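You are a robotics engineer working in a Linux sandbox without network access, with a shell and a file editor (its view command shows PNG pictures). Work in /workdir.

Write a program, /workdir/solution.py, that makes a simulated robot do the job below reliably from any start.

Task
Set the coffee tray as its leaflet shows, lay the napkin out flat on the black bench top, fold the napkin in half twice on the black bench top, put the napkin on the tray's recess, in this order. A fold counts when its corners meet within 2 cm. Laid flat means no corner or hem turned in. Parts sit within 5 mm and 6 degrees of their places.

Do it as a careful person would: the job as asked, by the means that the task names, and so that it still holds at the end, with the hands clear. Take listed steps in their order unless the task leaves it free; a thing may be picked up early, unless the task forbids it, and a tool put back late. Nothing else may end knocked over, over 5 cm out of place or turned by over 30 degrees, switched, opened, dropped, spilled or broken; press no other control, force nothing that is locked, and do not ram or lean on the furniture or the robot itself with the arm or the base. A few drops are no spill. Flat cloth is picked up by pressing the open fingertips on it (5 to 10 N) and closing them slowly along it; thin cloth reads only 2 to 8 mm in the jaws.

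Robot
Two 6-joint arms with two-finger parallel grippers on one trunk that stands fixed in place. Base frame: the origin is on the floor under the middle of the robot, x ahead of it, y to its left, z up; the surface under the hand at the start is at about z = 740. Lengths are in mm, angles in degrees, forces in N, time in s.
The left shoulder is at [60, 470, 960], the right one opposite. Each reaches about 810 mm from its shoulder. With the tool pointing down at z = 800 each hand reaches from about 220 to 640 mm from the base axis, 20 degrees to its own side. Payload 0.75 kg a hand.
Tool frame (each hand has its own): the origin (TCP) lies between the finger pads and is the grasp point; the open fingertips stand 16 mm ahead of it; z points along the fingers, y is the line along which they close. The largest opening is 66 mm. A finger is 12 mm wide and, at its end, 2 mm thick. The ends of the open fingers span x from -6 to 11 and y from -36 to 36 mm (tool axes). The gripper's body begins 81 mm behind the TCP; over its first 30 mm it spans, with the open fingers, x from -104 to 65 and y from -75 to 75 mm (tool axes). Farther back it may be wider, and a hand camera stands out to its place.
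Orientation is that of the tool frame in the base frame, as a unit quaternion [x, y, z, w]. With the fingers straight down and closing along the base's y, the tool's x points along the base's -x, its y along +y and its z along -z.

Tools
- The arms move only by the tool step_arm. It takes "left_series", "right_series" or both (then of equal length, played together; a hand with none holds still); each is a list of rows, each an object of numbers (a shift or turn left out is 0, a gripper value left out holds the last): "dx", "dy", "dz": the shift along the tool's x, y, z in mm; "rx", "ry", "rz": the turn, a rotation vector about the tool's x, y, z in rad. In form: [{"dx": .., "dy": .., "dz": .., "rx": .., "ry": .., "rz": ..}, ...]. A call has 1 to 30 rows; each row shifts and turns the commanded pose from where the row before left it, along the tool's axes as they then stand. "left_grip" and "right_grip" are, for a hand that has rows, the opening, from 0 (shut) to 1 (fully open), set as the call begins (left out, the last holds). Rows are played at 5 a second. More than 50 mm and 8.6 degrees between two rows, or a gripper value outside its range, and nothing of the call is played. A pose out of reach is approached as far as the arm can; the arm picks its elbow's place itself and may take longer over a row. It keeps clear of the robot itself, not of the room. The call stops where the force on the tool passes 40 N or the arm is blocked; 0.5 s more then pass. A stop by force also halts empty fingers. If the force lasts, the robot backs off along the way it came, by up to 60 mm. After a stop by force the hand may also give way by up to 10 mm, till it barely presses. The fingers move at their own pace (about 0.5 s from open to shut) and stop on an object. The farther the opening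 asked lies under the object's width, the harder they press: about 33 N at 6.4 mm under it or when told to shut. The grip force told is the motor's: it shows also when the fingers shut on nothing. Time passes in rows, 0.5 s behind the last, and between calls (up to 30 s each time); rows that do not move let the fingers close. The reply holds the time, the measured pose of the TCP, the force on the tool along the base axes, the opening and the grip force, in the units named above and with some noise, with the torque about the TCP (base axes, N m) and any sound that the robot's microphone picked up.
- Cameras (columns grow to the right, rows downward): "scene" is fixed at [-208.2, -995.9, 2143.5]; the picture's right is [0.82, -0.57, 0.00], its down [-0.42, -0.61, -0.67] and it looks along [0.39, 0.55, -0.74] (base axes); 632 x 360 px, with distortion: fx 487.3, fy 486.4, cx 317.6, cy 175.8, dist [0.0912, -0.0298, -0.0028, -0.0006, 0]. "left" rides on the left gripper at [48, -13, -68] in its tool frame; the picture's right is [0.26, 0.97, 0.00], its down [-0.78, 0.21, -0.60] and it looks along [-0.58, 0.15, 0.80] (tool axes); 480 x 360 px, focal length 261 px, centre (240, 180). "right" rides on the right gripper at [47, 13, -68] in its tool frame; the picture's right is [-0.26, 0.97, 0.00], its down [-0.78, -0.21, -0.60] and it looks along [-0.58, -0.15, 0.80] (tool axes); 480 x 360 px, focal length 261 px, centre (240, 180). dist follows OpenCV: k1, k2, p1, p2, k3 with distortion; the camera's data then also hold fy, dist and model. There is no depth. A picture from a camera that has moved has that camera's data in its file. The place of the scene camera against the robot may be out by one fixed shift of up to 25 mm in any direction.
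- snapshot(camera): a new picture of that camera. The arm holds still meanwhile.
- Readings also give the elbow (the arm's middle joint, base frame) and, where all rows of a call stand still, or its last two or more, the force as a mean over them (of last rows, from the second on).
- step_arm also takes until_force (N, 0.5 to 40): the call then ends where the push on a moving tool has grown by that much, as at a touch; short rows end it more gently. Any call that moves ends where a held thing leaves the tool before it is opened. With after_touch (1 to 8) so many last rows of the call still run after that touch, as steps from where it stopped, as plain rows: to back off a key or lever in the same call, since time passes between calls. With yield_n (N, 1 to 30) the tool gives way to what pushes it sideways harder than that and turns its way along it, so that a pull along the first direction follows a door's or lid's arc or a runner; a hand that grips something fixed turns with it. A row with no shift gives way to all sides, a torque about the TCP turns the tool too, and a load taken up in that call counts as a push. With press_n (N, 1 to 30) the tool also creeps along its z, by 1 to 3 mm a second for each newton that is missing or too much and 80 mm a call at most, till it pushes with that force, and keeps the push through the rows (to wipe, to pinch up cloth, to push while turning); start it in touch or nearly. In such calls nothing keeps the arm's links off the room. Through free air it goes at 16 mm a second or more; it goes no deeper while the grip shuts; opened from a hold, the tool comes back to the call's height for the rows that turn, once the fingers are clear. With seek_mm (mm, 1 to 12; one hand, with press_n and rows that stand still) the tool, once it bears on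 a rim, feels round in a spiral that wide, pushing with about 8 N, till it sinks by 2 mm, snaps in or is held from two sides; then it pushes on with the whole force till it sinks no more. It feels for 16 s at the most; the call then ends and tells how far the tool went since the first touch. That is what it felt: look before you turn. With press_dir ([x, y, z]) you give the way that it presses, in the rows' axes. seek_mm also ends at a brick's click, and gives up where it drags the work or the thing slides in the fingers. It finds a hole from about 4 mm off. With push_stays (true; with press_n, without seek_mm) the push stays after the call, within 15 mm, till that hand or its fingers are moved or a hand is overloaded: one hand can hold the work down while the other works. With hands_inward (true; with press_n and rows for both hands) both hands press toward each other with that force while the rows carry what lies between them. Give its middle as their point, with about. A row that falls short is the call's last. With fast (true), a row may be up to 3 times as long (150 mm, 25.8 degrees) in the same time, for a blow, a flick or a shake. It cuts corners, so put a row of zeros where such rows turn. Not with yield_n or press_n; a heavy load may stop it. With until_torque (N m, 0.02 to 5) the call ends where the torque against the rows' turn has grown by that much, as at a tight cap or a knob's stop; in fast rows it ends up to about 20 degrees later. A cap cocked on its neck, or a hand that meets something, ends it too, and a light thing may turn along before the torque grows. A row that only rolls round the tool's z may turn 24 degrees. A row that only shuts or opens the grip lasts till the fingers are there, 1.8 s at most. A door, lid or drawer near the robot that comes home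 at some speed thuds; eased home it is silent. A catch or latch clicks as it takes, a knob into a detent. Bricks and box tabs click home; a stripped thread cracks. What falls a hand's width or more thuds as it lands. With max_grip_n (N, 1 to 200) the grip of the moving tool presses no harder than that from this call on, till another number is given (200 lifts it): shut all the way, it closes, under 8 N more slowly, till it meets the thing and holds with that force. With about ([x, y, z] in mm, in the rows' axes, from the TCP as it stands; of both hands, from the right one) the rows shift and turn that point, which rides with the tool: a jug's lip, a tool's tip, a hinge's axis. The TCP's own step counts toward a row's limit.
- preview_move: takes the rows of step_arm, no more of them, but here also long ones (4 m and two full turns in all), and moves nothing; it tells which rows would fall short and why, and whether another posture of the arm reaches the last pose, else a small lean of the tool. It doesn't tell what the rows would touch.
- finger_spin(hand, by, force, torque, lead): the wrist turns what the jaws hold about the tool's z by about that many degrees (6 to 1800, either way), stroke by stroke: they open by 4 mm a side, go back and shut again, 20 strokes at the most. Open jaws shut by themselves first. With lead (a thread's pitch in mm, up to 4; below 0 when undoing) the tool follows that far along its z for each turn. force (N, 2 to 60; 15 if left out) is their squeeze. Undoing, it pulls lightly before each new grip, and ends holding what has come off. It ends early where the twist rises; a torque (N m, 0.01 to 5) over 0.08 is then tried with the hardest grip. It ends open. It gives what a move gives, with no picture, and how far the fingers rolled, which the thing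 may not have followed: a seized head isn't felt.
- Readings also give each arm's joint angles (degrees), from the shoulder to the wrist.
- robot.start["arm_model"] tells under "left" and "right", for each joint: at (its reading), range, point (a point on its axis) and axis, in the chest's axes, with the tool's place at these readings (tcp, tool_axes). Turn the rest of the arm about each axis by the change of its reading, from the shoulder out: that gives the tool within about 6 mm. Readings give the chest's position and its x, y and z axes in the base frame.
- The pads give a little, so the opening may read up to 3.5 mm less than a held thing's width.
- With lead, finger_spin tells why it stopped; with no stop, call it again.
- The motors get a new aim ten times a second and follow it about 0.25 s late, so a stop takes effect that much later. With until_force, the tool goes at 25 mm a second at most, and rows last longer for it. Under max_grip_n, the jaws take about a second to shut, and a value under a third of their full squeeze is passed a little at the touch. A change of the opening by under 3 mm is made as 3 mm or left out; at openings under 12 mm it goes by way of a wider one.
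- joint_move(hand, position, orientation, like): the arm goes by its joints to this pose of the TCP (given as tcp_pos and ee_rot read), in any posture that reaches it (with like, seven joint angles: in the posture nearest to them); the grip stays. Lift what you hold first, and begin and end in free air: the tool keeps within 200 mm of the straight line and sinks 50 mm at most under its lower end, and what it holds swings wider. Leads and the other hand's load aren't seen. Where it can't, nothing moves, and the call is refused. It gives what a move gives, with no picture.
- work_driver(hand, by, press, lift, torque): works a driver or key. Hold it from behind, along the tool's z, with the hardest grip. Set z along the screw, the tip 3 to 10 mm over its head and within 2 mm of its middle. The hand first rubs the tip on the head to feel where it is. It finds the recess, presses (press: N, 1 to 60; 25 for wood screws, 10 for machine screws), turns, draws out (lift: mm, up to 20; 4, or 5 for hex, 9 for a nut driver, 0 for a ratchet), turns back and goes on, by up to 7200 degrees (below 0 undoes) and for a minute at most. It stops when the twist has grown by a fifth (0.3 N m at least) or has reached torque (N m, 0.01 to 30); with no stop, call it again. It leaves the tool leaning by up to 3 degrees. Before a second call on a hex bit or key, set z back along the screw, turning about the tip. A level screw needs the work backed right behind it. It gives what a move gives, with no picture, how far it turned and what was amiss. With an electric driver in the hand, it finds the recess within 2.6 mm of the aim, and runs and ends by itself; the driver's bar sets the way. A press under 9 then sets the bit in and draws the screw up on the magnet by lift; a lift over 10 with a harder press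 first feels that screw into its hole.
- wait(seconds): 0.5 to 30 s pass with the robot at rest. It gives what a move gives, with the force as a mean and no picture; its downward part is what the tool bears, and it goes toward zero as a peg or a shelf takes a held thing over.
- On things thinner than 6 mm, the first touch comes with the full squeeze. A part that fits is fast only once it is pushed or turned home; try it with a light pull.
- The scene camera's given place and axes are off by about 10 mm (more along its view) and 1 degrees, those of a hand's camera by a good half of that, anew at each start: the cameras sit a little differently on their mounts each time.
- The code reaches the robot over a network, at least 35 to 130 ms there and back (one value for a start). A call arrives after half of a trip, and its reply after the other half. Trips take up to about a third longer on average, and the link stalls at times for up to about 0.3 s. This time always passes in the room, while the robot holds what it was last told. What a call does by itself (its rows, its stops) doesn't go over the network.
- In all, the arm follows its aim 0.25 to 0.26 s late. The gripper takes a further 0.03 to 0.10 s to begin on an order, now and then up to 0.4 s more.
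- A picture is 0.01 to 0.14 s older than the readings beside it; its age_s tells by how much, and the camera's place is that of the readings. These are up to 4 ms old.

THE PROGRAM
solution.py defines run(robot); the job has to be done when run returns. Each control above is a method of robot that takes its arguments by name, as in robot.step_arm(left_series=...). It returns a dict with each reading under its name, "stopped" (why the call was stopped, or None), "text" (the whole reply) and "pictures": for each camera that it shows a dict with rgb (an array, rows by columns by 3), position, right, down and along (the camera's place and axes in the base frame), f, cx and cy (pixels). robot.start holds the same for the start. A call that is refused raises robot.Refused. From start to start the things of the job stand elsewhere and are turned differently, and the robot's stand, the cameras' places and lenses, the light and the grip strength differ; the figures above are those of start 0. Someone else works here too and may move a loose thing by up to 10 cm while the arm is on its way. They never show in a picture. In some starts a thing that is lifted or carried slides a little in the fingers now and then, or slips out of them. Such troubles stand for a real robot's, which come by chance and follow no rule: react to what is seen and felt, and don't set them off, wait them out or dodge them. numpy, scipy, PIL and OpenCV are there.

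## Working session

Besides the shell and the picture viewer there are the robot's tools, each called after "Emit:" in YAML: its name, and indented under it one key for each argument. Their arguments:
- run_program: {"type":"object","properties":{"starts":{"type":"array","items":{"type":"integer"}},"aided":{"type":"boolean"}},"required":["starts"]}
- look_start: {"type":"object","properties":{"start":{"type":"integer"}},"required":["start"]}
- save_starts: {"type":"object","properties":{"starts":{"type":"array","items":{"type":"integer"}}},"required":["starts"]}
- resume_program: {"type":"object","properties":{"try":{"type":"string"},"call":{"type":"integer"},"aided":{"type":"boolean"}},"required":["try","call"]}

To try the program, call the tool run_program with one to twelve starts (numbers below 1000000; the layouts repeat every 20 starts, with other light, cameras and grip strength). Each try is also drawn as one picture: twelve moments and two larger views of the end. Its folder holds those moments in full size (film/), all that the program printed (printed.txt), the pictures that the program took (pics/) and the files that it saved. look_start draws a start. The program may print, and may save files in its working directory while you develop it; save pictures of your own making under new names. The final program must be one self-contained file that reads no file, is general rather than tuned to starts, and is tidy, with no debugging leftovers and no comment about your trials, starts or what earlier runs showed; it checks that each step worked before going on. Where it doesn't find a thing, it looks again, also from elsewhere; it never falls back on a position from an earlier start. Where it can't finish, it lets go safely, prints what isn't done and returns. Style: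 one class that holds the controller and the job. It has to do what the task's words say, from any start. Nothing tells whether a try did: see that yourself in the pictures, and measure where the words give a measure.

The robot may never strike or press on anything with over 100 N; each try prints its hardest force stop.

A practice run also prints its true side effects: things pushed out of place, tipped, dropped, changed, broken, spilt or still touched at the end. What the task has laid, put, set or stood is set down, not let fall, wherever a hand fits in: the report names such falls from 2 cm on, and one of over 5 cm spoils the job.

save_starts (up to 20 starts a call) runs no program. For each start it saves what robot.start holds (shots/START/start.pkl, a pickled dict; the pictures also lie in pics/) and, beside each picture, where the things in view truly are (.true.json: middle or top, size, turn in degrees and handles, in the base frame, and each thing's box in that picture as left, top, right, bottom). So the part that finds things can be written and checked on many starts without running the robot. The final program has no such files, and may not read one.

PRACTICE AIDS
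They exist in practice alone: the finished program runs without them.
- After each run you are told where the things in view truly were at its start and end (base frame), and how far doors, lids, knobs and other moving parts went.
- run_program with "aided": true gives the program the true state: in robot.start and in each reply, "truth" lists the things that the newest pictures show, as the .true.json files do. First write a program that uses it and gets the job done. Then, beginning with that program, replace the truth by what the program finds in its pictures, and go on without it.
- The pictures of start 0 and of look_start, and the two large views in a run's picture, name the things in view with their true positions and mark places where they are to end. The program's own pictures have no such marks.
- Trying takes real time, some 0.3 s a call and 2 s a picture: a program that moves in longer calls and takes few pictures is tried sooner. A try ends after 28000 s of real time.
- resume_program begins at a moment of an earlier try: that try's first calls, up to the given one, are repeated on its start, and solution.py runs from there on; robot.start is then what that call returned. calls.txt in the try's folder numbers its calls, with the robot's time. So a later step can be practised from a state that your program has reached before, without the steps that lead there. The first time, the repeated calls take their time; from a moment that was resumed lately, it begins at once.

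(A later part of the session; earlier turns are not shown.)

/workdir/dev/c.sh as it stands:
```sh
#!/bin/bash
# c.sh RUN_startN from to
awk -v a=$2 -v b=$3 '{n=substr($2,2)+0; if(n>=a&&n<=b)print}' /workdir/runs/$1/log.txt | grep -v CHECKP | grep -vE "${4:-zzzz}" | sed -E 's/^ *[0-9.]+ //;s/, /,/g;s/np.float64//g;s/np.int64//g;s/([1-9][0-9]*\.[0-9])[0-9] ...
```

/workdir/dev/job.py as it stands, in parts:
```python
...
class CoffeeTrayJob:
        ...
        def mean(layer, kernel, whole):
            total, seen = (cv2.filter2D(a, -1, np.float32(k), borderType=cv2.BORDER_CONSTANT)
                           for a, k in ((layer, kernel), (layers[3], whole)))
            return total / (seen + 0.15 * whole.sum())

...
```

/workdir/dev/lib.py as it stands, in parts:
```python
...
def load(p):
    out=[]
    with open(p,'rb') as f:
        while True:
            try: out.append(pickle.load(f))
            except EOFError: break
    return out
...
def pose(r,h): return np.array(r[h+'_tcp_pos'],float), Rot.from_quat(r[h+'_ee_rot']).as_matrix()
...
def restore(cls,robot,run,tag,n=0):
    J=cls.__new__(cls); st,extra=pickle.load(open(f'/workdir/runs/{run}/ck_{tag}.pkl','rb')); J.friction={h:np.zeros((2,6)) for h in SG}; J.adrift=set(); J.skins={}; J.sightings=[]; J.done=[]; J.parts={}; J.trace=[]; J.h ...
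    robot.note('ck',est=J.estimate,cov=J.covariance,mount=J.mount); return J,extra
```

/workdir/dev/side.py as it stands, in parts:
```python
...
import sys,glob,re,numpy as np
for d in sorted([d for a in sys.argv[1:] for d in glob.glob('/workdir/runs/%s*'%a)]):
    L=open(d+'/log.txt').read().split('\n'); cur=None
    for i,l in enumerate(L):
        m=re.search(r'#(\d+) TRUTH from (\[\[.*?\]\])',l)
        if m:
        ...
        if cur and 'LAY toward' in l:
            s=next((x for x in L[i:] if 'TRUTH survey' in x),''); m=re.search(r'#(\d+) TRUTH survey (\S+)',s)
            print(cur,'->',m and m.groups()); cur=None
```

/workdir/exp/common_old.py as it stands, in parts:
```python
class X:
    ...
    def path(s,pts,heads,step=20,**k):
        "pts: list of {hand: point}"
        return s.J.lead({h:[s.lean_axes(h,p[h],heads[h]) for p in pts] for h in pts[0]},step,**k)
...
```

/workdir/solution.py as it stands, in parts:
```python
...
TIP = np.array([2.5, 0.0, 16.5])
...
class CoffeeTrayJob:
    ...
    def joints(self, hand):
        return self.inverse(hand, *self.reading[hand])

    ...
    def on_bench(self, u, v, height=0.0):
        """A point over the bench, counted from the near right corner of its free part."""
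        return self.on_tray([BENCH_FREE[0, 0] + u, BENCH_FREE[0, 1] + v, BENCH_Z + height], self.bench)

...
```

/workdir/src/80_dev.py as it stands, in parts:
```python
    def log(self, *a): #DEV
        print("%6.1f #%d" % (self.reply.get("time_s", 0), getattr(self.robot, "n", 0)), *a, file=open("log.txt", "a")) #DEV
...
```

```bash
cd /workdir; cat > dev/folds.py <<'E'
"folds.py RUN : true corners through the folds, in the order near-right, far-right, far-left, near-left of the flat napkin"
import sys,glob,re,numpy as np
for d in sorted([d for a in sys.argv[1:] for d in glob.glob('/workdir/runs/%s*'%a)]):
    L=open(d+'/log.txt').read().split('\n')
    for i,l in enumerate(L):
        if 'MIDLINE' not in l: continue
        get=lambda x:np.array(eval(re.search(r'\[\[.*?\]\]',x)[0]))
        P=[x for x in L[:i] if 'TRUTH survey' in x]
        if not P: P=[x for x in L[i:] if 'TRUTH' in x][:1]
        C=get(P[-1]); o=[int(((C[:,:2]-C[:,:2].mean(0))@s).argmax()) for s in ([-1,-1],[1,-1],[1,1],[-1,1])]
        n=np.linalg.norm; print('==',d.split('/')[-1],l.split()[1],o,'flat hems',[round(n(C[o[k]]-C[o[k-3]])) for k in range(4)],'diag02/13',round(n(C[0]-C[2])),round(n(C[1]-C[3])))
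        for x in L[i+1:]:
            if 'TRUTH survey' in x or 'RESULT' in x: break
            m=re.search(r'TRUTH (\w+) .* (\S+)$',x)
            if m and m[1] in sys.argv[0:0]+['hang','folded','mid','picked','brought']: print('  %-7s'%m[1],' '.join('%4d%4d%3d |'%tuple(c) for c in get(x)[o]),'top',int(float(m[2]))-740)
            elif re.search(' soft | firm |hang gap',x): print('      ',re.sub(r"[(',)]",'',' '.join(x.split()[2:])),end='')
E
python3 dev/folds.py 095 | sed -E 's/ +(soft|firm|hang gap)/ \1/g; s/right /R/g; s/left /L/g' | awk '{ if (match($0,/  (hang|mid|picked|folded|brought) +-?[0-9]/) && RSTART>1) print substr($0,RSTART) substr($0,1,RSTART-1); else print }' | awk '/folded/{c++; if(c>3)next} /^==/{c=0} {print}' | cut -c1-150
```

```text
== 095_start0 #134 [1, 0, 3, 2] flat hems [294, 292, 291, 290] diag02/13 414 412
  hang     249  49 24 |  246  22 35 |  269 310 33 |  251 317 31 | top 177 soft L8.5 R5.4 firm L8.5 R5.4
  folded   163  22  1 |  145   8  1 |  167 301 11 |  167 313  4 | top 18
  mid      165  40  1 |  149  32  1 |  166 277  9 |  168 294  4 | top 23 soft L12.6 firm L7.5
  hang     176 327 54 |  166 319 54 |  172 352 79 |  181 338 55 | top 207
  folded   174 183  4 |  174 177  1 |  181 161 10 |  182 183  5 | top 24 hang gap 4.8
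  picked   175 175  5 |  175 169  1 |  182 147  9 |  182 175  5 | top 29 soft L15.3 firm L4.1
  brought  162  30  3 |  166  23  6 |  148  24 24 |  164  32  1 | top 71
  folded   161  42  2 |  166  29  6 |  144  32 16 |  165  46  1 | top 51
== 095_start1 #100 [0, 3, 2, 1] flat hems [288, 293, 287, 286] diag02/13 411 405
  hang     246  19 45 |  258  31 37 |  266 322 42 |  242 306 34 | top 180 soft L9.8 R2.1 firm L3.1 R2.1
  folded   147  10  5 |  169  27  1 |  164 320 10 |  172 302  1 | top 20
  mid      153  34  5 |  173  53  1 |  171 294 10 |  176 284  1 | top 33 soft L11.2 firm L3.1
  hang     167 322 55 |  181 312 76 |  188 349 59 |  172 322 55 | top 207
  folded   171 184  1 |  176 160  1 |  182 190  8 |  180 186  1 | top 26 hang gap 2.8
  picked   175 174  1 |  184 149  1 |  185 177 10 |  183 175  1 | top 39 soft L16.4 firm L5.2
  brought  161  44  1 |  163  16 19 |  168  55  5 |  166  43  1 | top 53
  folded   163  61  1 |  161  28 14 |  172  72  4 |  171  61  1 | top 42
== 095_start10 #270 [2, 1, 0, 3] flat hems [280, 278, 293, 296] diag02/13 418 392
  hang     259  24 26 |  269  43 37 |  265 320 34 |  235 315 33 | top 179 soft L2.3 R3.2 firm L2.3 R1.7
  folded   160  14  1 |  154  36 15 |  167 318  1 |  168 311  1 | top 23
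  mid      166  42  1 |  159  67 16 |  172 288  2 |  173 284  1 | top 33 soft L11.6 firm L7.6
  hang     177 305 75 |  157 296 93 |  182 342 79 |  177 327 78 | top 219
  folded   193 163  1 |  163 126  0 |  182 175  1 |  184 170  1 | top 28 hang gap 2.7
== 095_start12 #123 [2, 1, 0, 3] flat hems [289, 289, 288, 282] diag02/13 410 402
  hang     253  27 23 |  255  30 33 |  255 316 30 |  236 311 33 | top 176 soft L9.4 R1.9 firm L9.0 R1.9
  folded   163  15  1 |  163  22  4 |  169 310  2 |  162 308  1 | top 15
  mid      166  37  1 |  168  54  4 |  174 286  2 |  167 284  1 | top 38 soft L12.8 firm L5.3
  hang     174 316 42 |  175 317 75 |  181 353 76 |  172 325 73 | top 216
  folded   168 189 10 |  171 156  1 |  188 162  2 |  172 163  3 | top 30 hang gap 2.2
  picked   174 176 10 |  174 144  2 |  190 146  4 |  175 148  3 | top 33 soft L12.1 firm L4.4
  brought  164  45  1 |  156   4 20 |  154   5 20 |  152  29 18 | top 53
  folded   173  55  1 |  164   5 21 |  168  19 20 |  163  41 14 | top 46
== 095_start2 #120 [0, 3, 2, 1] flat hems [287, 290, 291, 281] diag02/13 408 404
  hang     251  27 40 |  257  26 41 |  266 311 30 |  254 311 30 | top 183 soft L2.0 R4.8 firm L1.7 R4.8
  folded   155  20  1 |  165  24  1 |  174 313  4 |  169 310  1 | top 15
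  mid      160  40  1 |  168  54  1 |  181 280  6 |  175 282  1 | top 33 soft L4.6 firm L4.4
  hang     163 320 45 |  165 323 70 |  174 356 75 |  172 336 68 | top 215
  folded   158 189  2 |  171 161  1 |  191 164  7 |  178 169  1 | top 22 hang gap 2.0
== 095_start3 #194 [2, 1, 0, 3] flat hems [277, 265, 291, 290] diag02/13 409 384
  hang     241  30 28 |  264  52 39 |  257 322 56 |  217 301 49 | top 178 soft L8.1 R10.2 firm L8.1 R4.0
  folded   156  20  2 |  151  45 20 |  156 315  1 |  126 294  0 | top 20
== 095_start5 #116 [2, 1, 0, 3] flat hems [286, 291, 292, 290] diag02/13 423 397
  hang     256  16 25 |  272  28 32 |  275 315 30 |  251 306 31 | top 176 soft L11.5 R12.7 firm L3.9 R5.2
  folded   172   9  1 |  176  24  6 |  180 314  1 |  175 305  1 | top 16
  mid      181  39  1 |  184  54  5 |  185 283  2 |  180 277  1 | top 50 soft L13.3 firm L3.6
  hang     172 307 55 |  162 292 72 |  193 325 73 |  181 322 70 | top 216
  folded   185 174  1 |  176 142  0 |  195 169  5 |  189 167  3 | top 27 hang gap 2.2
  picked   181 168  1 |  173 137  0 |  191 157  6 |  186 159  4 | top 23 soft R22.3 firm R8.3
  brought  194 -12  9 |  198 -26  9 |  207 -32 11 |  201 -32 11 | top 34
  folded   197 -11  9 |  199 -21  9 |  209 -28 12 |  203 -27 12 | top 29
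== 095_start7 #84 [0, 3, 2, 1] flat hems [290, 293, 288, 291] diag02/13 415 407
  hang     238  23 30 |  247  25 45 |  260 313 33 |  254 312 32 | top 179 soft L5.3 R7.9 firm L5.3 R7.9
  folded   166  14  1 |  156  18  2 |  174 311  1 |  170 309  1 | top 14
  mid      167  35  1 |  159  42  2 |  173 280  1 |  166 286  2 | top 36 soft L10.8 firm L2.6
  hang     178 322 54 |  176 321 70 |  176 347 71 |  143 331 55 | top 217
  folded   176 180  1 |  176 160  1 |  177 169  3 |  140 183  4 | top 25 hang gap 2.6
```

```bash
cd /workdir; dev/c.sh 095_start1 139 150 "TRUTH near"; dev/c.sh 095_start11 60 101 "TRUTH near|pull"; dev/c.sh 095_start4 118 131 "TRUTH near|pull"
```

```text
#139 TRUTH folded [[171,184,1],[180,186,1],[182,190,8],[176,160,1]] 0.25 766
#139 SHAPE [149. 164.] [24. 9. 5. 9.] fill 0.90 turn 2 true [8,9,25,31,14,26]
#139 VERDICT False
#139 OFF [-22. 226.]
#144 press left 40.2 [ 0.24 -0.35 2.8] [1.1,-1.1,15.5] 2 2 0
#145 soft ('left',16.4)
#146 firm ('left',5.2)
#146 TRUTH picked [[175,174,1],[183,175,1],[185,177,10],[184,149,1]] 0.22 779
#148 TRUTH brought [[161,44,1],[166,43,1],[168,55,5],[163,16,19]] 0.19 793
#65 TRUTH survey 0.22 [[45,-27,46],[126,84,23],[375,150,8],[138,33,1]] 0.23 810
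#67 corner left [387. 144.] 17 [200,5] 70
#72 press left 36 [-0.4 0.84 2.8] [-1.5,1.7,12.2] -161 19 15
#73 soft ('left',27.9)
#74 STOPPED stopped in row 1 (left hand): the force on the tool passed its limit at 40 N (the readings are from after the stop); the commanded pose is
#74 firm ('left',23.5)
#79 corner left [389. 143.] 22 [209,5] 70
#84 press left 40.1 [ 0.82 -2 3.1] [-5.7,4.4,10.8] -162 18 15
#85 soft ('left',27.2)
#86 STOPPED stopped in row 1 (left hand): the force on the tool passed its limit at 40 N (the readings are from after the stop); the commanded pose is
#86 firm ('left',2)
#92 TRUTH taut [[-17,-5,-6],[27,124,-20],[132,332,-1],[91,90,-64]] 0.2 1105
#92 LAY toward 335 2 1.4
#94 TRUTH laid [[15,-43,8],[33,107,9],[131,309,1],[151,47,1]] 0.36 778
#122 TRUTH taut [[179,271,-119],[75,124,-204],[-1,-13,20],[122,203,-115]] 0.15 1090
#122 LAY toward 307 1.8 0.7
#124 TRUTH laid [[166,293,36],[255,104,13],[28,-37,41],[187,194,17]] 0.49 786
```

```bash
cd /workdir; cat > dev/tips.py <<'E'
"tips.py RUN_startN from to : tips, leans and forces after each call"
import sys,glob,re,numpy as np; sys.path.insert(0,'/workdir/dev')
from lib import *
ns={}; exec(open('/workdir/solution.py').read(),ns); TIP=ns['TIP']
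class R:
    start={}
    def note(s,*a,**k): pass
np.set_printoptions(precision=0,suppress=True,linewidth=200)
d='/workdir/runs/'+sys.argv[1]; tag=sorted(glob.glob(d+'/ck_*'))[0].split('ck_')[1][:-4]
J,_=restore(ns['CoffeeTrayJob'],R(),sys.argv[1],tag); L=[e for e in load(d+'/log.pkl') if e[0]!='note']; o=J.on_bench(0,0)
for n in range(int(sys.argv[2]),int(sys.argv[3])+1):
    name,kw,r=L[n]
    if 'left_tcp_pos' not in r: continue
    J.note(r); s=''
    for h in ('right','left'):
        if h+'_series' in kw or kw.get('hand')==h:
            p,a=J.pose(h); s+=' %s %s lean %d to %d head %d gap %.1f F %s q %s rows %d'%(h[0],p+a@TIP-o,np.degrees(np.arccos(-a[2,2])),ns['bearing'](a[:,2]),ns['bearing'](-a[:,0]+a[:,2]),J.gap[h],np.array(r[h+'_ft_force']),J.joints(h),len(kw.get(h+'_series',[])))
    print(n,s,[v[:80] for k,v in r.items() if 'out of reach' in k])
E
python3 dev/tips.py 095_start1 146 152; python3 dev/tips.py 095_start11 92 101; python3 dev/tips.py 095_start11 72 74;  python3 dev/tips.py 095_start4 122 131; sed -n '/def clearance/,/^$/p;/def room_beside/,/^$/p' src/*.py; cat src/40_room.py
```

```text
146  l [116.  44.   3.] lean 0 to -3 head 1 gap 5.2 F [-1.  2. 15.] q [52. 44. 83. -2. 53. 54.] rows 1 []
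147  l [136. -86.  51.] lean 3 to -58 head -3 gap 2.4 F [ 2. -3.  1.] q [58. 64. 32. -2. 79. 59.] rows 16 []
148  l [49.  2. 26.] lean 21 to -60 head -13 gap 2.4 F [ 6. -9. -0.] q [ 61.  31. 106.  -2.  20.  62.] rows 16 []
149  l [49.  2. 25.] lean 21 to -60 head -13 gap 2.4 F [ 3. -4.  8.] q [ 61.  31. 106.  -1.  20.  62.] rows 3 []
150  l [49. -3. 30.] lean 22 to -60 head -14 gap 38.8 F [ 0. -4.  6.] q [ 61.  31. 106.  -2.  20.  62.] rows 1 []
151  l [47. -0. 53.] lean 22 to -61 head -14 gap 39.5 F [ 3. -8. -4.] q [ 61.  27. 106.  -1.  23.  61.] rows 4 []
152  l [ 38.  19. 118.] lean 22 to -61 head -14 gap 39.5 F [ 3. -6. -5.] q [ 61.  16. 109.  -1.  32.  61.] rows 3 []
92  l [224. 369. 339.] lean 1 to -23 head 92 gap 2.0 F [-8. -0. -6.] q [ 9. 12. 68. -4. 98. 95.] rows 4 []
93  r [89. 16. 33.] lean 26 to 61 head 49 gap 1.4 F [ 7. 12. -5.] q [61. 46. 76.  1. 34. 20.] rows 30 l [227. 332.  38.] lean 0 to 126 head 90 gap 2.0 F [ 8. -2. -5.] q [ 14.  31. 100.  -4.  49.  97.] rows 30 []
94  r [ 31. -35.  14.] lean 27 to 64 head 49 gap 1.4 F [ 4. -0. 10.] q [ 64.  37. 100.   1.  17.  25.] rows 10 l [146. 278.   8.] lean 0 to -19 head 90 gap 2.0 F [ 7. -2. -3.] q [ 25.  27. 116.  -4.  36. 108.] rows 10 []
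95  l [147. 278.   7.] lean 0 to -2 head 90 gap 2.0 F [ 2. -0.  4.] q [ 25.  27. 116.  -5.  36. 109.] rows 3 []
96  l [146. 278.   5.] lean 0 to -1 head 90 gap 2.0 F [1. 1. 9.] q [ 25.  27. 117.  -5.  35. 109.] rows 3 []
97  l [144. 277.   3.] lean 0 to 13 head 90 gap 36.0 F [1. 1. 3.] q [ 25.  27. 117.  -4.  35. 109.] rows 1 []
98  l [144. 277.  27.] lean 0 to 36 head 90 gap 36.0 F [ 0.  1. -5.] q [ 25.  24. 116.  -5.  39. 109.] rows 4 []
99  l [145. 276.  98.] lean 0 to 1 head 90 gap 36.0 F [-1.  0. -5.] q [ 25.  14. 114.  -4.  51. 109.] rows 3 []
100  r [ 30. -34.  14.] lean 28 to 64 head 49 gap 1.4 F [ 3. -1.  7.] q [ 64.  37. 100.   1.  17.  24.] rows 3 []
101  r [ 31. -34.  15.] lean 28 to 64 head 49 gap 34.3 F [ 4. -3.  8.] q [ 64.  37. 100.   1.  17.  24.] rows 1 []
72  l [352. 133.   3.] lean 14 to 19 head 19 gap 36.0 F [-2.  2. 12.] q [ 33.  66.  40. -17.  65.  50.] rows 3 []
73  l [352. 135.   3.] lean 14 to 21 head 20 gap 27.9 F [-6.  4. 15.] q [ 33.  66.  39. -17.  66.  50.] rows 1 []
74  l [352. 134.   3.] lean 14 to 20 head 19 gap 23.5 F [ 9. -6.  3.] q [ 33.  66.  39. -16.  66.  50.] rows 1 []
122  l [214. 336. 322.] lean 1 to 178 head 93 gap 1.8 F [-10.  -1.  -4.] q [ 11.  13.  70.   3.  98. 101.] rows 4 []
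123  r [113.  28.  54.] lean 27 to 60 head 49 gap 0.7 F [ 8. 14.  0.] q [60. 47. 71.  1. 36. 14.] rows 30 l [178. 327.  53.] lean 0 to -118 head 113 gap 1.8 F [ 9. -2. -4.] q [ 13.  22. 112.   3.  45. 124.] rows 30 []
124  r [ 31. -27.  19.] lean 28 to 65 head 49 gap 0.7 F [8. 9. 2.] q [64. 37. 99.  1. 16. 21.] rows 11 l [ 78. 271.   7.] lean 0 to -46 head 113 gap 1.8 F [ 5. -3. -4.] q [ 28.  20. 130.   3.  28. 139.] rows 11 []
125  l [ 76. 271.   5.] lean 0 to -44 head 113 gap 1.8 F [ 4. -2.  1.] q [ 28.  20. 131.   4.  27. 139.] rows 3 []
126  l [ 75. 271.   4.] lean 0 to -44 head 113 gap 1.8 F [ 2. -2.  5.] q [ 28.  20. 131.   4.  27. 139.] rows 3 []
127  l [ 75. 272.   4.] lean 0 to -33 head 112 gap 35.7 F [-0.  1. -1.] q [ 28.  20. 131.   3.  27. 139.] rows 1 []
128  l [ 77. 271.  28.] lean 0 to -29 head 113 gap 35.7 F [-0.  1. -7.] q [ 28.  16. 130.   3.  32. 139.] rows 4 []
129  l [ 78. 272.  99.] lean 0 to -12 head 112 gap 35.7 F [ 1. -1. -6.] q [ 28.   4. 128.   3.  46. 140.] rows 3 []
130  r [ 30. -27.  18.] lean 28 to 65 head 49 gap 0.7 F [ 2. -3. 13.] q [ 64.  37. 100.   1.  16.  20.] rows 3 []
131  r [ 35. -29.  19.] lean 29 to 64 head 48 gap 35.3 F [ 1. -0.  2.] q [ 64.  37. 100.   1.  15.  20.] rows 1 []
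    def clearance(self, position, axes, gap, spared=(), over_tray=False):
        """Room around the gripper; its fingers may come near the spared parts, the bench and, if so told, the tray."""
        fingers, body = (position + points @ axes.T for points in self.gripper_skin(gap))
        return min(self.room_around(fingers, spared, not over_tray), self.room_around(body), body[:, 2].min() - BENCH_Z)

    def room_beside(self, hand, position, axes):
        """Distance of a gripper at this pose from the other gripper, its wrist included."""
        other = OTHER[hand]
        there, there_axes = self.pose(other)
        if length(position - 120 * axes[:, 2] - there + 120 * there_axes[:, 2]) > 380:
            return np.inf
        points = (position + np.vstack(self.gripper_skin(OPENING)) @ axes.T - there) @ there_axes
        boxes = [(piece.min(0), piece.max(0)) for piece in self.finger_pieces(self.gap[other])] + list(BODY_BOXES)
        return min(length(np.maximum(np.maximum(low - points, points - high), 0)).min() for low, high in boxes)


    # ---------------------------------------------------------------- keeping clear

    @staticmethod
    def skin(corners, pitch):
        """Points on the faces of a six-sided piece, given by its corners in the order of `box_corners`."""
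        cube = corners.reshape(2, 2, 2, 3)
        counts = [int(length(np.diff(cube, axis=k)).max() / pitch) + 2 for k in range(3)]
        shares = np.stack(np.meshgrid(*[np.linspace(0, 1, n) for n in counts], indexing="ij"), -1).reshape(-1, 3)
        shares = shares[np.any((shares == 0) | (shares == 1), 1)]
        a, b, c = (np.stack([1 - share, share], 1) for share in shares.T)
        return np.einsum("ni,nj,nk,ijkl->nl", a, b, c, cube)

    def gripper_skin(self, gap):
        """Points on the gripper's surface in the tool frame: those of the fingers, and those of the body."""
        key = round(gap)
        if key not in self.skins:
            self.skins[key] = (np.vstack([self.skin(piece, 7.0) for piece in self.finger_pieces(key)]),
                               np.vstack([self.skin(box_corners(*box), 14.0) for box in BODY_BOXES]))
        return self.skins[key]

    def room_around(self, points, spared=(), tray=True):
        """Least distance of these points from the fixtures, the tray and all parts but the spared ones."""
        if not self.estimate[TRAY_POSE].any():
            return np.inf
        u, v, z = self.to_tray(points, self.bench).T
        room = min((WALL_U - u).min(), np.maximum(v - CLUTTER_V, z - CLUTTER_Z).min(),
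                   *(np.maximum(0.89 * (foot - u) + 0.45 * (z - BENCH_Z), side * (end - v)).min() for foot, end, side in LEAFLETS))
        if tray:
            local = self.to_tray(points)
            rim = np.where(local[:, 0] > PLATE_U + 3, PLATE_Z, RIM_Z)
            room = min(room, np.maximum((np.abs(local[:, :2]) - TRAY_HALF).max(1), z - rim).min())
        for name, part in self.parts.items():
            if name not in spared:
                room = min(room, self.distance_to(self.posts(part), points))
        return room

    def clearance(self, position, axes, gap, spared=(), over_tray=False):
        """Room around the gripper; its fingers may come near the spared parts, the bench and, if so told, the tray."""
        fingers, body = (position + points @ axes.T for points in self.gripper_skin(gap))
        return min(self.room_around(fingers, spared, not over_tray), self.room_around(body), body[:, 2].min() - BENCH_Z)

    def room_beside(self, hand, position, axes):
        """Distance of a gripper at this pose from the other gripper, its wrist included."""
        other = OTHER[hand]
        there, there_axes = self.pose(other)
        if length(position - 120 * axes[:, 2] - there + 120 * there_axes[:, 2]) > 380:
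            return np.inf
        points = (position + np.vstack(self.gripper_skin(OPENING)) @ axes.T - there) @ there_axes
        boxes = [(piece.min(0), piece.max(0)) for piece in self.finger_pieces(self.gap[other])] + list(BODY_BOXES)
        return min(length(np.maximum(np.maximum(low - points, points - high), 0)).min() for low, high in boxes)

    @staticmethod
    def posts(part):
        """Upright cylinders that hold a part, each as x, y, radius and top."""
        spec = PARTS[part.name]
        posts = [[*part.foot[:2], spec.radius, part.foot[2] + spec.height]]
        if spec.lug and part.yaw is None:
            posts[0][2] = sum(spec.lug)
        elif spec.lug:
            posts.append([*(part.foot + spec.lug[0] * direction(part.yaw))[:2], spec.lug[1], posts[0][3]])
        return np.array(posts)

    @staticmethod
    def distance_to(posts, points):
        return min(np.maximum(np.hypot(points[:, 0] - x, points[:, 1] - y) - radius, points[:, 2] - top).min()
                   for x, y, radius, top in posts)

    def part_hull(self, part):
        """Points around a part."""
        ring = direction(np.arange(0, 360, 30))
        return np.vstack([[x, y, z] + 1.04 * radius * ring for x, y, radius, top in self.posts(part)
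                          for z in (part.foot[2], top)])
```

```bash
cd /workdir; python3 - <<'E'
import cv2,numpy as np,re,glob
rows=[]
for s,ns in ((10,(172,210,227,255)),(3,(94,120,137,182)),(6,(75,124,144,181)),(7,(195,221,240,309)),(11,(171,206,241,265))):
    run='095_start%d'%s; txt=open('runs/%s/log.txt'%run).read(); ims=[]
    for n in ns:
        im=cv2.imread('runs/%s/map_%03d_survey.png'%(run,n)); t=re.search(r'#%d TRUTH survey \S+ (\[\[.*?\]\])'%n,txt)
        for k,c in enumerate(eval(t[1])): cv2.circle(im,(c[1]+90,c[0]+40),3,(255,255,0),1); cv2.putText(im,'%d z%d'%(k,c[2]),(c[1]+80,c[0]+30),0,.5,(0,255,255),2)
        f=re.search(r'#%d faults (.*)'%n,txt); print(s,n,re.sub(r'\.(?=[ \]])| (?= )','',f[1]) if f else '')
        ims.append(cv2.resize(im[10:440,50:500],None,fx=.75,fy=.75,interpolation=cv2.INTER_AREA))
    rows.append(np.hstack(ims))
cv2.imwrite('/tmp/m.png',np.vstack(rows))
E
```

```text
10 172 0.89 [1 2.3 0.6 0.7] [285 271 277 272] [0 0 4 8] [398 383]
10 210 0.98 [0.4 3.2 0.4 0.2] [287 273 294 292] [0 0 1 3] [417 393]
10 227 0.94 [0.3 1.1 0.7 0.2] [287 265 290 292] [0 5 0 1] [409 393]
10 255 0.97 [0.4 0.9 0.6 0.2] [292 279 289 293] [0 0 1 2] [417 398]
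3 94 0.94 [0.4 2.1 0.3 0 ] [280 268 289 277] [0 0 0 1] [403 385]
3 120 0.97 [0.5 1.9 0.2 0.2] [281 275 293 289] [0 0 0 1] [409 396]
3 137 0.94 [0.5 1.9 0.3 0.2] [278 261 293 287] [0 2 0 0] [401 390]
3 182 0.96 [0.5 1 0.5 0.1] [288 276 284 289] [0 0 1 1] [408 395]
6 75 0.92 [0.6 0.3 0.8 0.4] [274 288 283 286] [0 6 0 2] [405 395]
6 124 0.94 [0.5 0.4 0.9 0.2] [277 292 295 293] [ 1 10 0 3] [414 403]
6 144 0.76 [0.5 1.1 0.8 0.2] [253 179 297 295] [ 5 11 0 0] [374 338]
6 181 0.88 [0.5 2.3 1 0.3] [254 276 299 294] [17 10 0 0] [398 395]
7 195 0.95 [0.2 2.3 0.4 0.7] [261 291 276 284] [0 0 0 0] [412 373]
7 221 0.97 [0.2 2.1 0.4 0.8] [264 293 279 291] [0 0 0 0] [415 382]
7 240 0.75 [0.2 2.5 0.4 1.1] [221 193 278 290] [0 0 0 0] [381 291]
7 309 0.97 [0.3 2.1 0.3 1.2] [265 290 278 289] [0 0 0 0] [411 382]
11 171 0.94 [0.5 0.9 2.3 0.4] [277 298 269 288] [6 0 0 4] [387 413]
11 206 0.99 [0.4 0.5 1.8 0.4] [296 274 294 289] [1 2 0 2] [402 414]
11 241 0.97 [0.4 0.6 1.4 0.2] [291 270 299 290] [3 4 0 4] [393 420]
11 265 0.99 [0.3 0.6 2.2 0.3] [296 302 267 290] [2 0 2 2] [400 416]
```

View /tmp/m.png

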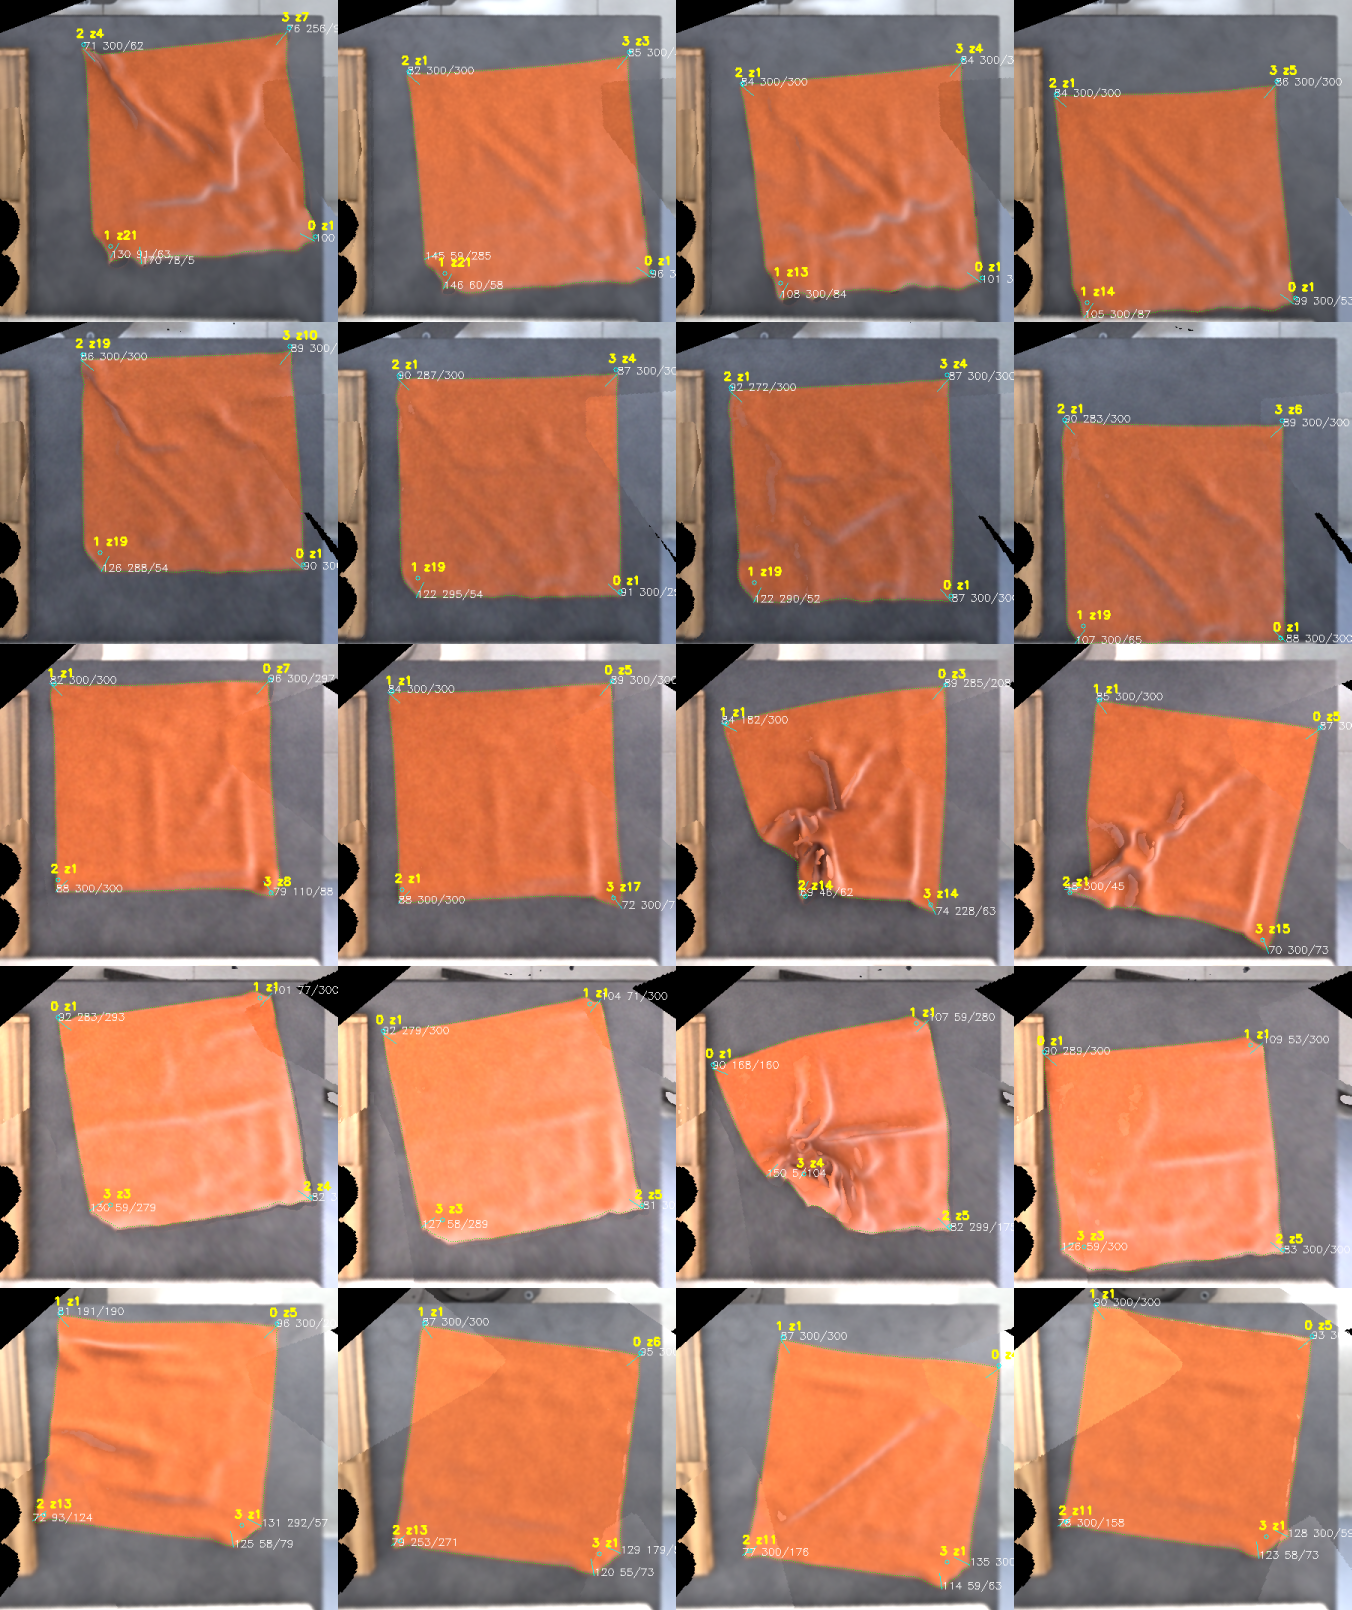

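```bash
cd /workdir; wc -l src/*.py; cat src/60_cloth.py
```

```text
    79 src/00_head.py
    90 src/05_helpers.py
   241 src/10_arm.py
   113 src/20_camera.py
   236 src/30_tray.py
    73 src/40_room.py
   189 src/42_parts_see.py
   291 src/45_parts_move.py
   126 src/50_napkin.py
   193 src/60_cloth.py
   285 src/65_spread.py
   224 src/70_fold.py
    46 src/80_dev.py
     4 src/90_run.py
  2190 total

    # ---------------------------------------------------------------- handling cloth

    def tip(self, hand):
        position, axes = self.pose(hand)
        return position + axes @ TIP

    def leaning(self, hand, tip, heading):
        """Tool pose with the fingertips at or near `tip`, leaning no more than the reach and the hold ask for."""
        outward, slant = bearing(tip - self.shoulder(hand)), 28 * (hand == "right" and self.caught)
        roll = np.clip(outward - heading, -162, 162)
        leans = sorted(np.arange(-40.0, 95.0), key=lambda lean: abs(lean - slant))
        for short in np.arange(0.0, 300.0, 5.0):
            near = tip - short * direction(outward)
            for lean in leans if short == 0 else np.arange(20.0, 95.0, 3.0):
                axes = tool_axes(outward, lean) @ turn("z", roll)
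                q = self.joints_for(hand, near - axes @ TIP, axes)
                if q[1] < JOINT_HIGH[1] - 3 and 32 < q[2] < 150 and abs(q[3]) < 90 and 16 < q[4] < 112:
                    if lean < 20 or self.clearance(near - axes @ TIP, axes, 0) > 4:
                        return near - axes @ TIP, axes
                    if lean > slant:
                        break
        return tip - axes @ TIP, axes

    def steady(self, paths):
        """Smooths joint paths over a hanging cloth's period, so that they do not set it swinging."""
        weights = np.convolve(np.full(5, 0.2), np.full(4, 0.25))
        padded = {hand: np.array([self.joints(hand)] * 7 + path + path[-1:] * 7) for hand, path in paths.items()}
        return {hand: list(np.stack([np.convolve(q, weights, "valid") for q in path.T], 1)) for hand, path in padded.items()}

    def carry(self, ways, step=26.0, **options):
        """Leads one hand or both along waypoints, each a point and the bearing in which the held cloth leaves it."""
        marks = {}
        for hand, way in ways.items():
            rows = [np.r_[self.tip(hand), self.heading[hand]]]
            for point, inward in way:
                heading = rows[-1][3] + wrap(inward + self.twist[hand] - rows[-1][3])
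                roll = heading - bearing(point - self.shoulder(hand))
                rows.append(np.r_[point, heading - 360 * np.sign(roll) * (abs(roll) > 205)])
            marks[hand] = np.array(rows)
        moves = np.array([np.diff(m, axis=0) for m in marks.values()])
        counts = np.maximum(length(moves[..., :3]) / step, np.abs(moves[..., 3]) / 7.0).max(0)
        times = np.concatenate([k + np.arange(1, n + 1) / n for k, n in enumerate(np.ceil(counts + 1e-6))])
        paths = {}
        for hand, m in marks.items():
            samples = np.stack([np.interp(times, np.arange(len(m)), column) for column in m.T], 1)
            first = self.pose(hand)[1]
            rest = spin_vector(self.leaning(hand, m[0, :3], m[0, 3])[1].T @ first)
            paths[hand] = []
            for t, row in zip(times, samples):
                position, axes = self.leaning(hand, row[:3], row[3])
                tip, axes = position + axes @ TIP, axes @ spin(rest * max(0.0, 1 - t))
                paths[hand].append(self.joints_for(hand, tip - axes @ TIP, axes))
            self.heading[hand] = m[-1, 3]
        return self.follow(self.steady(paths), **options)

    def pivot(self, hand, axes):
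        """Turns the tool about its fingertips."""
        tip, start = self.tip(hand), self.pose(hand)[1]
        rotation = spin_vector(axes @ start.T)
        turns = [spin(k * rotation) @ start for k in np.linspace(0, 1, int(length(rotation) / 7) + 2)[1:]]
        return self.follow({hand: [self.joints_for(hand, tip - now @ TIP, now) for now in turns]}, rest=3)

    def pinch_pose(self, hand, point, line, either_way=True):
        """Heading and tool orientation, with level jaws, that reach a point on the bench; nearly along `line`."""
        outward = bearing(point - self.shoulder(hand))
        best = None
        for change, reverse in itertools.product(sorted(range(-90, 91, 6), key=abs), (0, 180)[:1 + either_way]):
            aside = wrap(line + change + reverse - outward)
            for tilt in sorted(range(-45, 52, 3), key=abs) if abs(aside) < 145 else ():
                axes, cost = tool_axes(outward + aside, tilt), abs(tilt) + 0.5 * abs(change) + 20 * (either_way and abs(aside) > 90)
                if best is not None and cost >= best[0]:
                    break
                at = point - axes @ TIP
                if (all(self.reaches(hand, at + z * UP, axes, 3) for z in (0, 30)) and self.room_beside(hand, at, axes) > 12
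                        and self.clearance(at, axes, 46, (), point[2] > BENCH_Z + 3) > 5):
                    best = cost, outward + aside, axes
        return best and best[1:]

    def hover(self, hand, point, axes, gap, height=12.0):
        """Brings the fingertips down to just over a point on the bench."""
        at = point - axes @ TIP
        if length((self.tip(hand) - point)[:2]) > 60 or length(spin_vector(self.pose(hand)[1].T @ axes)) > 25:
            self.swing_to(hand, at + 50 * UP - 30 * axes[:, 2], axes, gap=gap)
        self.line_to(hand, at + (height + 14) * UP, axes, gap=gap)
        self.line_to(hand, at + (height + 1) * UP, axes, step=8, rest=2)
        self.settle(hand, at + height * UP, axes, TIP, within=(2.0, max(1.0, height / 3), 1.0), tries=4)

    def touch_down(self, hand, point, axes, gap, force):
        """Presses the fingertips on a point of the cloth."""
        self.hover(hand, point, axes, gap)
        self.line_to(hand, point + 3 * UP - axes @ TIP, axes, step=5)
        return self.bear_down(hand, force, point[2] + 2)

    def slide(self, hand, shift, force=0.0, step=10.0, **options):
        """Moves the fingertips level by `shift`, bearing down with the given force."""
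        start = self.pose(hand)
        path = self.straight(hand, start, (start[0] + shift, start[1]), step)
        return self.follow({hand: [q + self.give(hand, q, -force * UP) for q in path]}, **options)

    def press_on(self, hand, point, inward, gap, press, either_way=True):
        """Presses the open fingertips on the cloth, so that the pleat between them will run along the bearing `inward`."""
        pose = self.pinch_pose(hand, point, inward, either_way)
        if pose is not None:
            self.heading[hand], axes = pose
            self.twist[hand] = wrap(pose[0] - inward)
            self.touch_down(hand, point, axes, gap, press)
            self.log("press", hand, self.gap[hand], self.tip(hand) - point, self.reply[hand + "_ft_force"], round(inward), round(self.heading[hand]), round(np.degrees(np.arccos(-axes[2, 2])))) #DEV
        return pose is not None

    def gather(self, hands):
        """Closes the pressing fingertips slowly, then firmly; tells whether they hold a pleat."""
        for force in (7, 200):
            self.play({hand: [self.inverse(hand, *self.command[hand])] for hand in hands}, gap=0, max_grip_n=force)
            self.log("soft" if force < 10 else "firm", *[(hand, self.gap[hand]) for hand in hands]) #DEV
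        return all(0.9 < self.gap[hand] < 15 for hand in hands)

    def pinch(self, hand, point, inward, gap=36.0, press=6.0):
        return self.press_on(hand, point, inward, gap, press) and self.gather([hand])

    def holds_cloth(self, hand):
        return 0.15 < self.gap[hand] < 15

    def let_go(self, hand, gap=36.0):
        """Opens the fingers and draws them off the cloth."""
        self.set_gap(hand, gap)
        position, axes = self.pose(hand)
        self.line_to(hand, position + [0, 0, 50] - 30 * axes[:, 2])

    def ease_off(self, hands, gap=36.0, floor=BENCH_Z):
        """Lets go of cloth that lies down: the fingertips press as they open, which spreads their pleat again."""
        for hand in hands:
            self.bear_down(hand, 3.0, floor + 4)
            self.set_gap(hand, gap)
        for hand in hands:
            position, axes = self.pose(hand)
            self.line_to(hand, position + 20 * UP - 5 * axes[:, 2], step=8)
            self.line_to(hand, position + 35 * UP - 60 * axes[:, 2])

    def trail(self, hand):
        """Lays the napkin, which hangs from one hand, down along the free bench."""
        self.set_gap(OTHER[hand], OPENING)
        self.use(hand)
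        if hand == "left":
            way = [(self.on_bench(130, 140, 380), -135.0), (self.on_bench(290, 310, 8), -135.0)]
        else:
            way = [(self.on_bench(*self.home(), z) + run * direction(30), 30.0) for run, z in ((self.farthest(30), 330), (0, 8))]
        self.carry({hand: way}, rest=1)

    def put_down(self, hands=("left", "right")):
        """Sets down what these hands still hold of the napkin; the right hand then goes out of the way."""
        for _ in range(2):
            holding = [hand for hand in SIDE if self.holds_cloth(hand)]
            if any(self.tip(hand)[2] > BENCH_Z + 45 for hand in holding if hand in hands):
                self.log("ALOFT", holding) #DEV
                if len(holding) == 2:
                    self.lay_down(1, length(self.tip("left") - self.tip("right")) - 5)
                else:
                    self.trail(holding[0])
        for hand in hands:
            if self.gap[hand] < 20:
                if self.holds_cloth(hand) and self.tip(hand)[2] < BENCH_Z + 20:
                    self.ease_off([hand])
                else:
                    self.let_go(hand)
        if "right" in hands:
            self.caught = False
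            self.park("right")

    def drag(self, point, shift, skim=0.0, hand="left"):
        """Draws the napkin along by the shut fingertips, which first skim up to `point` over it."""
        way = unit(shift)
        poses = [self.pinch_pose(hand, place, bearing(way)) for place in (point - skim * way, point + shift)]
        if None in poses:
            return False
        self.heading[hand], axes = max(poses, key=lambda pose: pose[1][2, 2])
        self.hover(hand, point - skim * way, axes, 0, 4.0 if skim else 12.0)
        self.line_to(hand, point + 3 * UP - axes @ TIP, axes, step=10, rest=1)
        self.bear_down(hand, 4.0, point[2] + 2)
        self.slide(hand, shift, 4.0, rest=1)
        self.line_to(hand, self.pose(hand)[0] + 45 * UP)
        return True

    def shift_napkin(self, outline, shift, veer=0.0, hand="left", floor=BENCH_Z):
        """Draws the napkin along by the edge that leads, so far beside its middle that it turns by about `veer`."""
        way, offsets = unit(shift), outline.points - outline.middle
        inertia = 0.146 * outline.share * NAPKIN ** 2
        lever = np.clip(np.radians(veer) * inertia / length(shift), -100, 100)
        aside = np.where(offsets @ way > 0, np.abs(np.cross(offsets, way)[:, 2] - lever), np.inf)
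        offset = offsets[aside.argmin()]
        offset = offset - 22 * unit(offset)
        stroke = shift + lever * length(shift) / inertia * np.cross(UP, offset)
        return self.drag(at_height(outline.middle + offset, floor), stroke, hand=hand)
```

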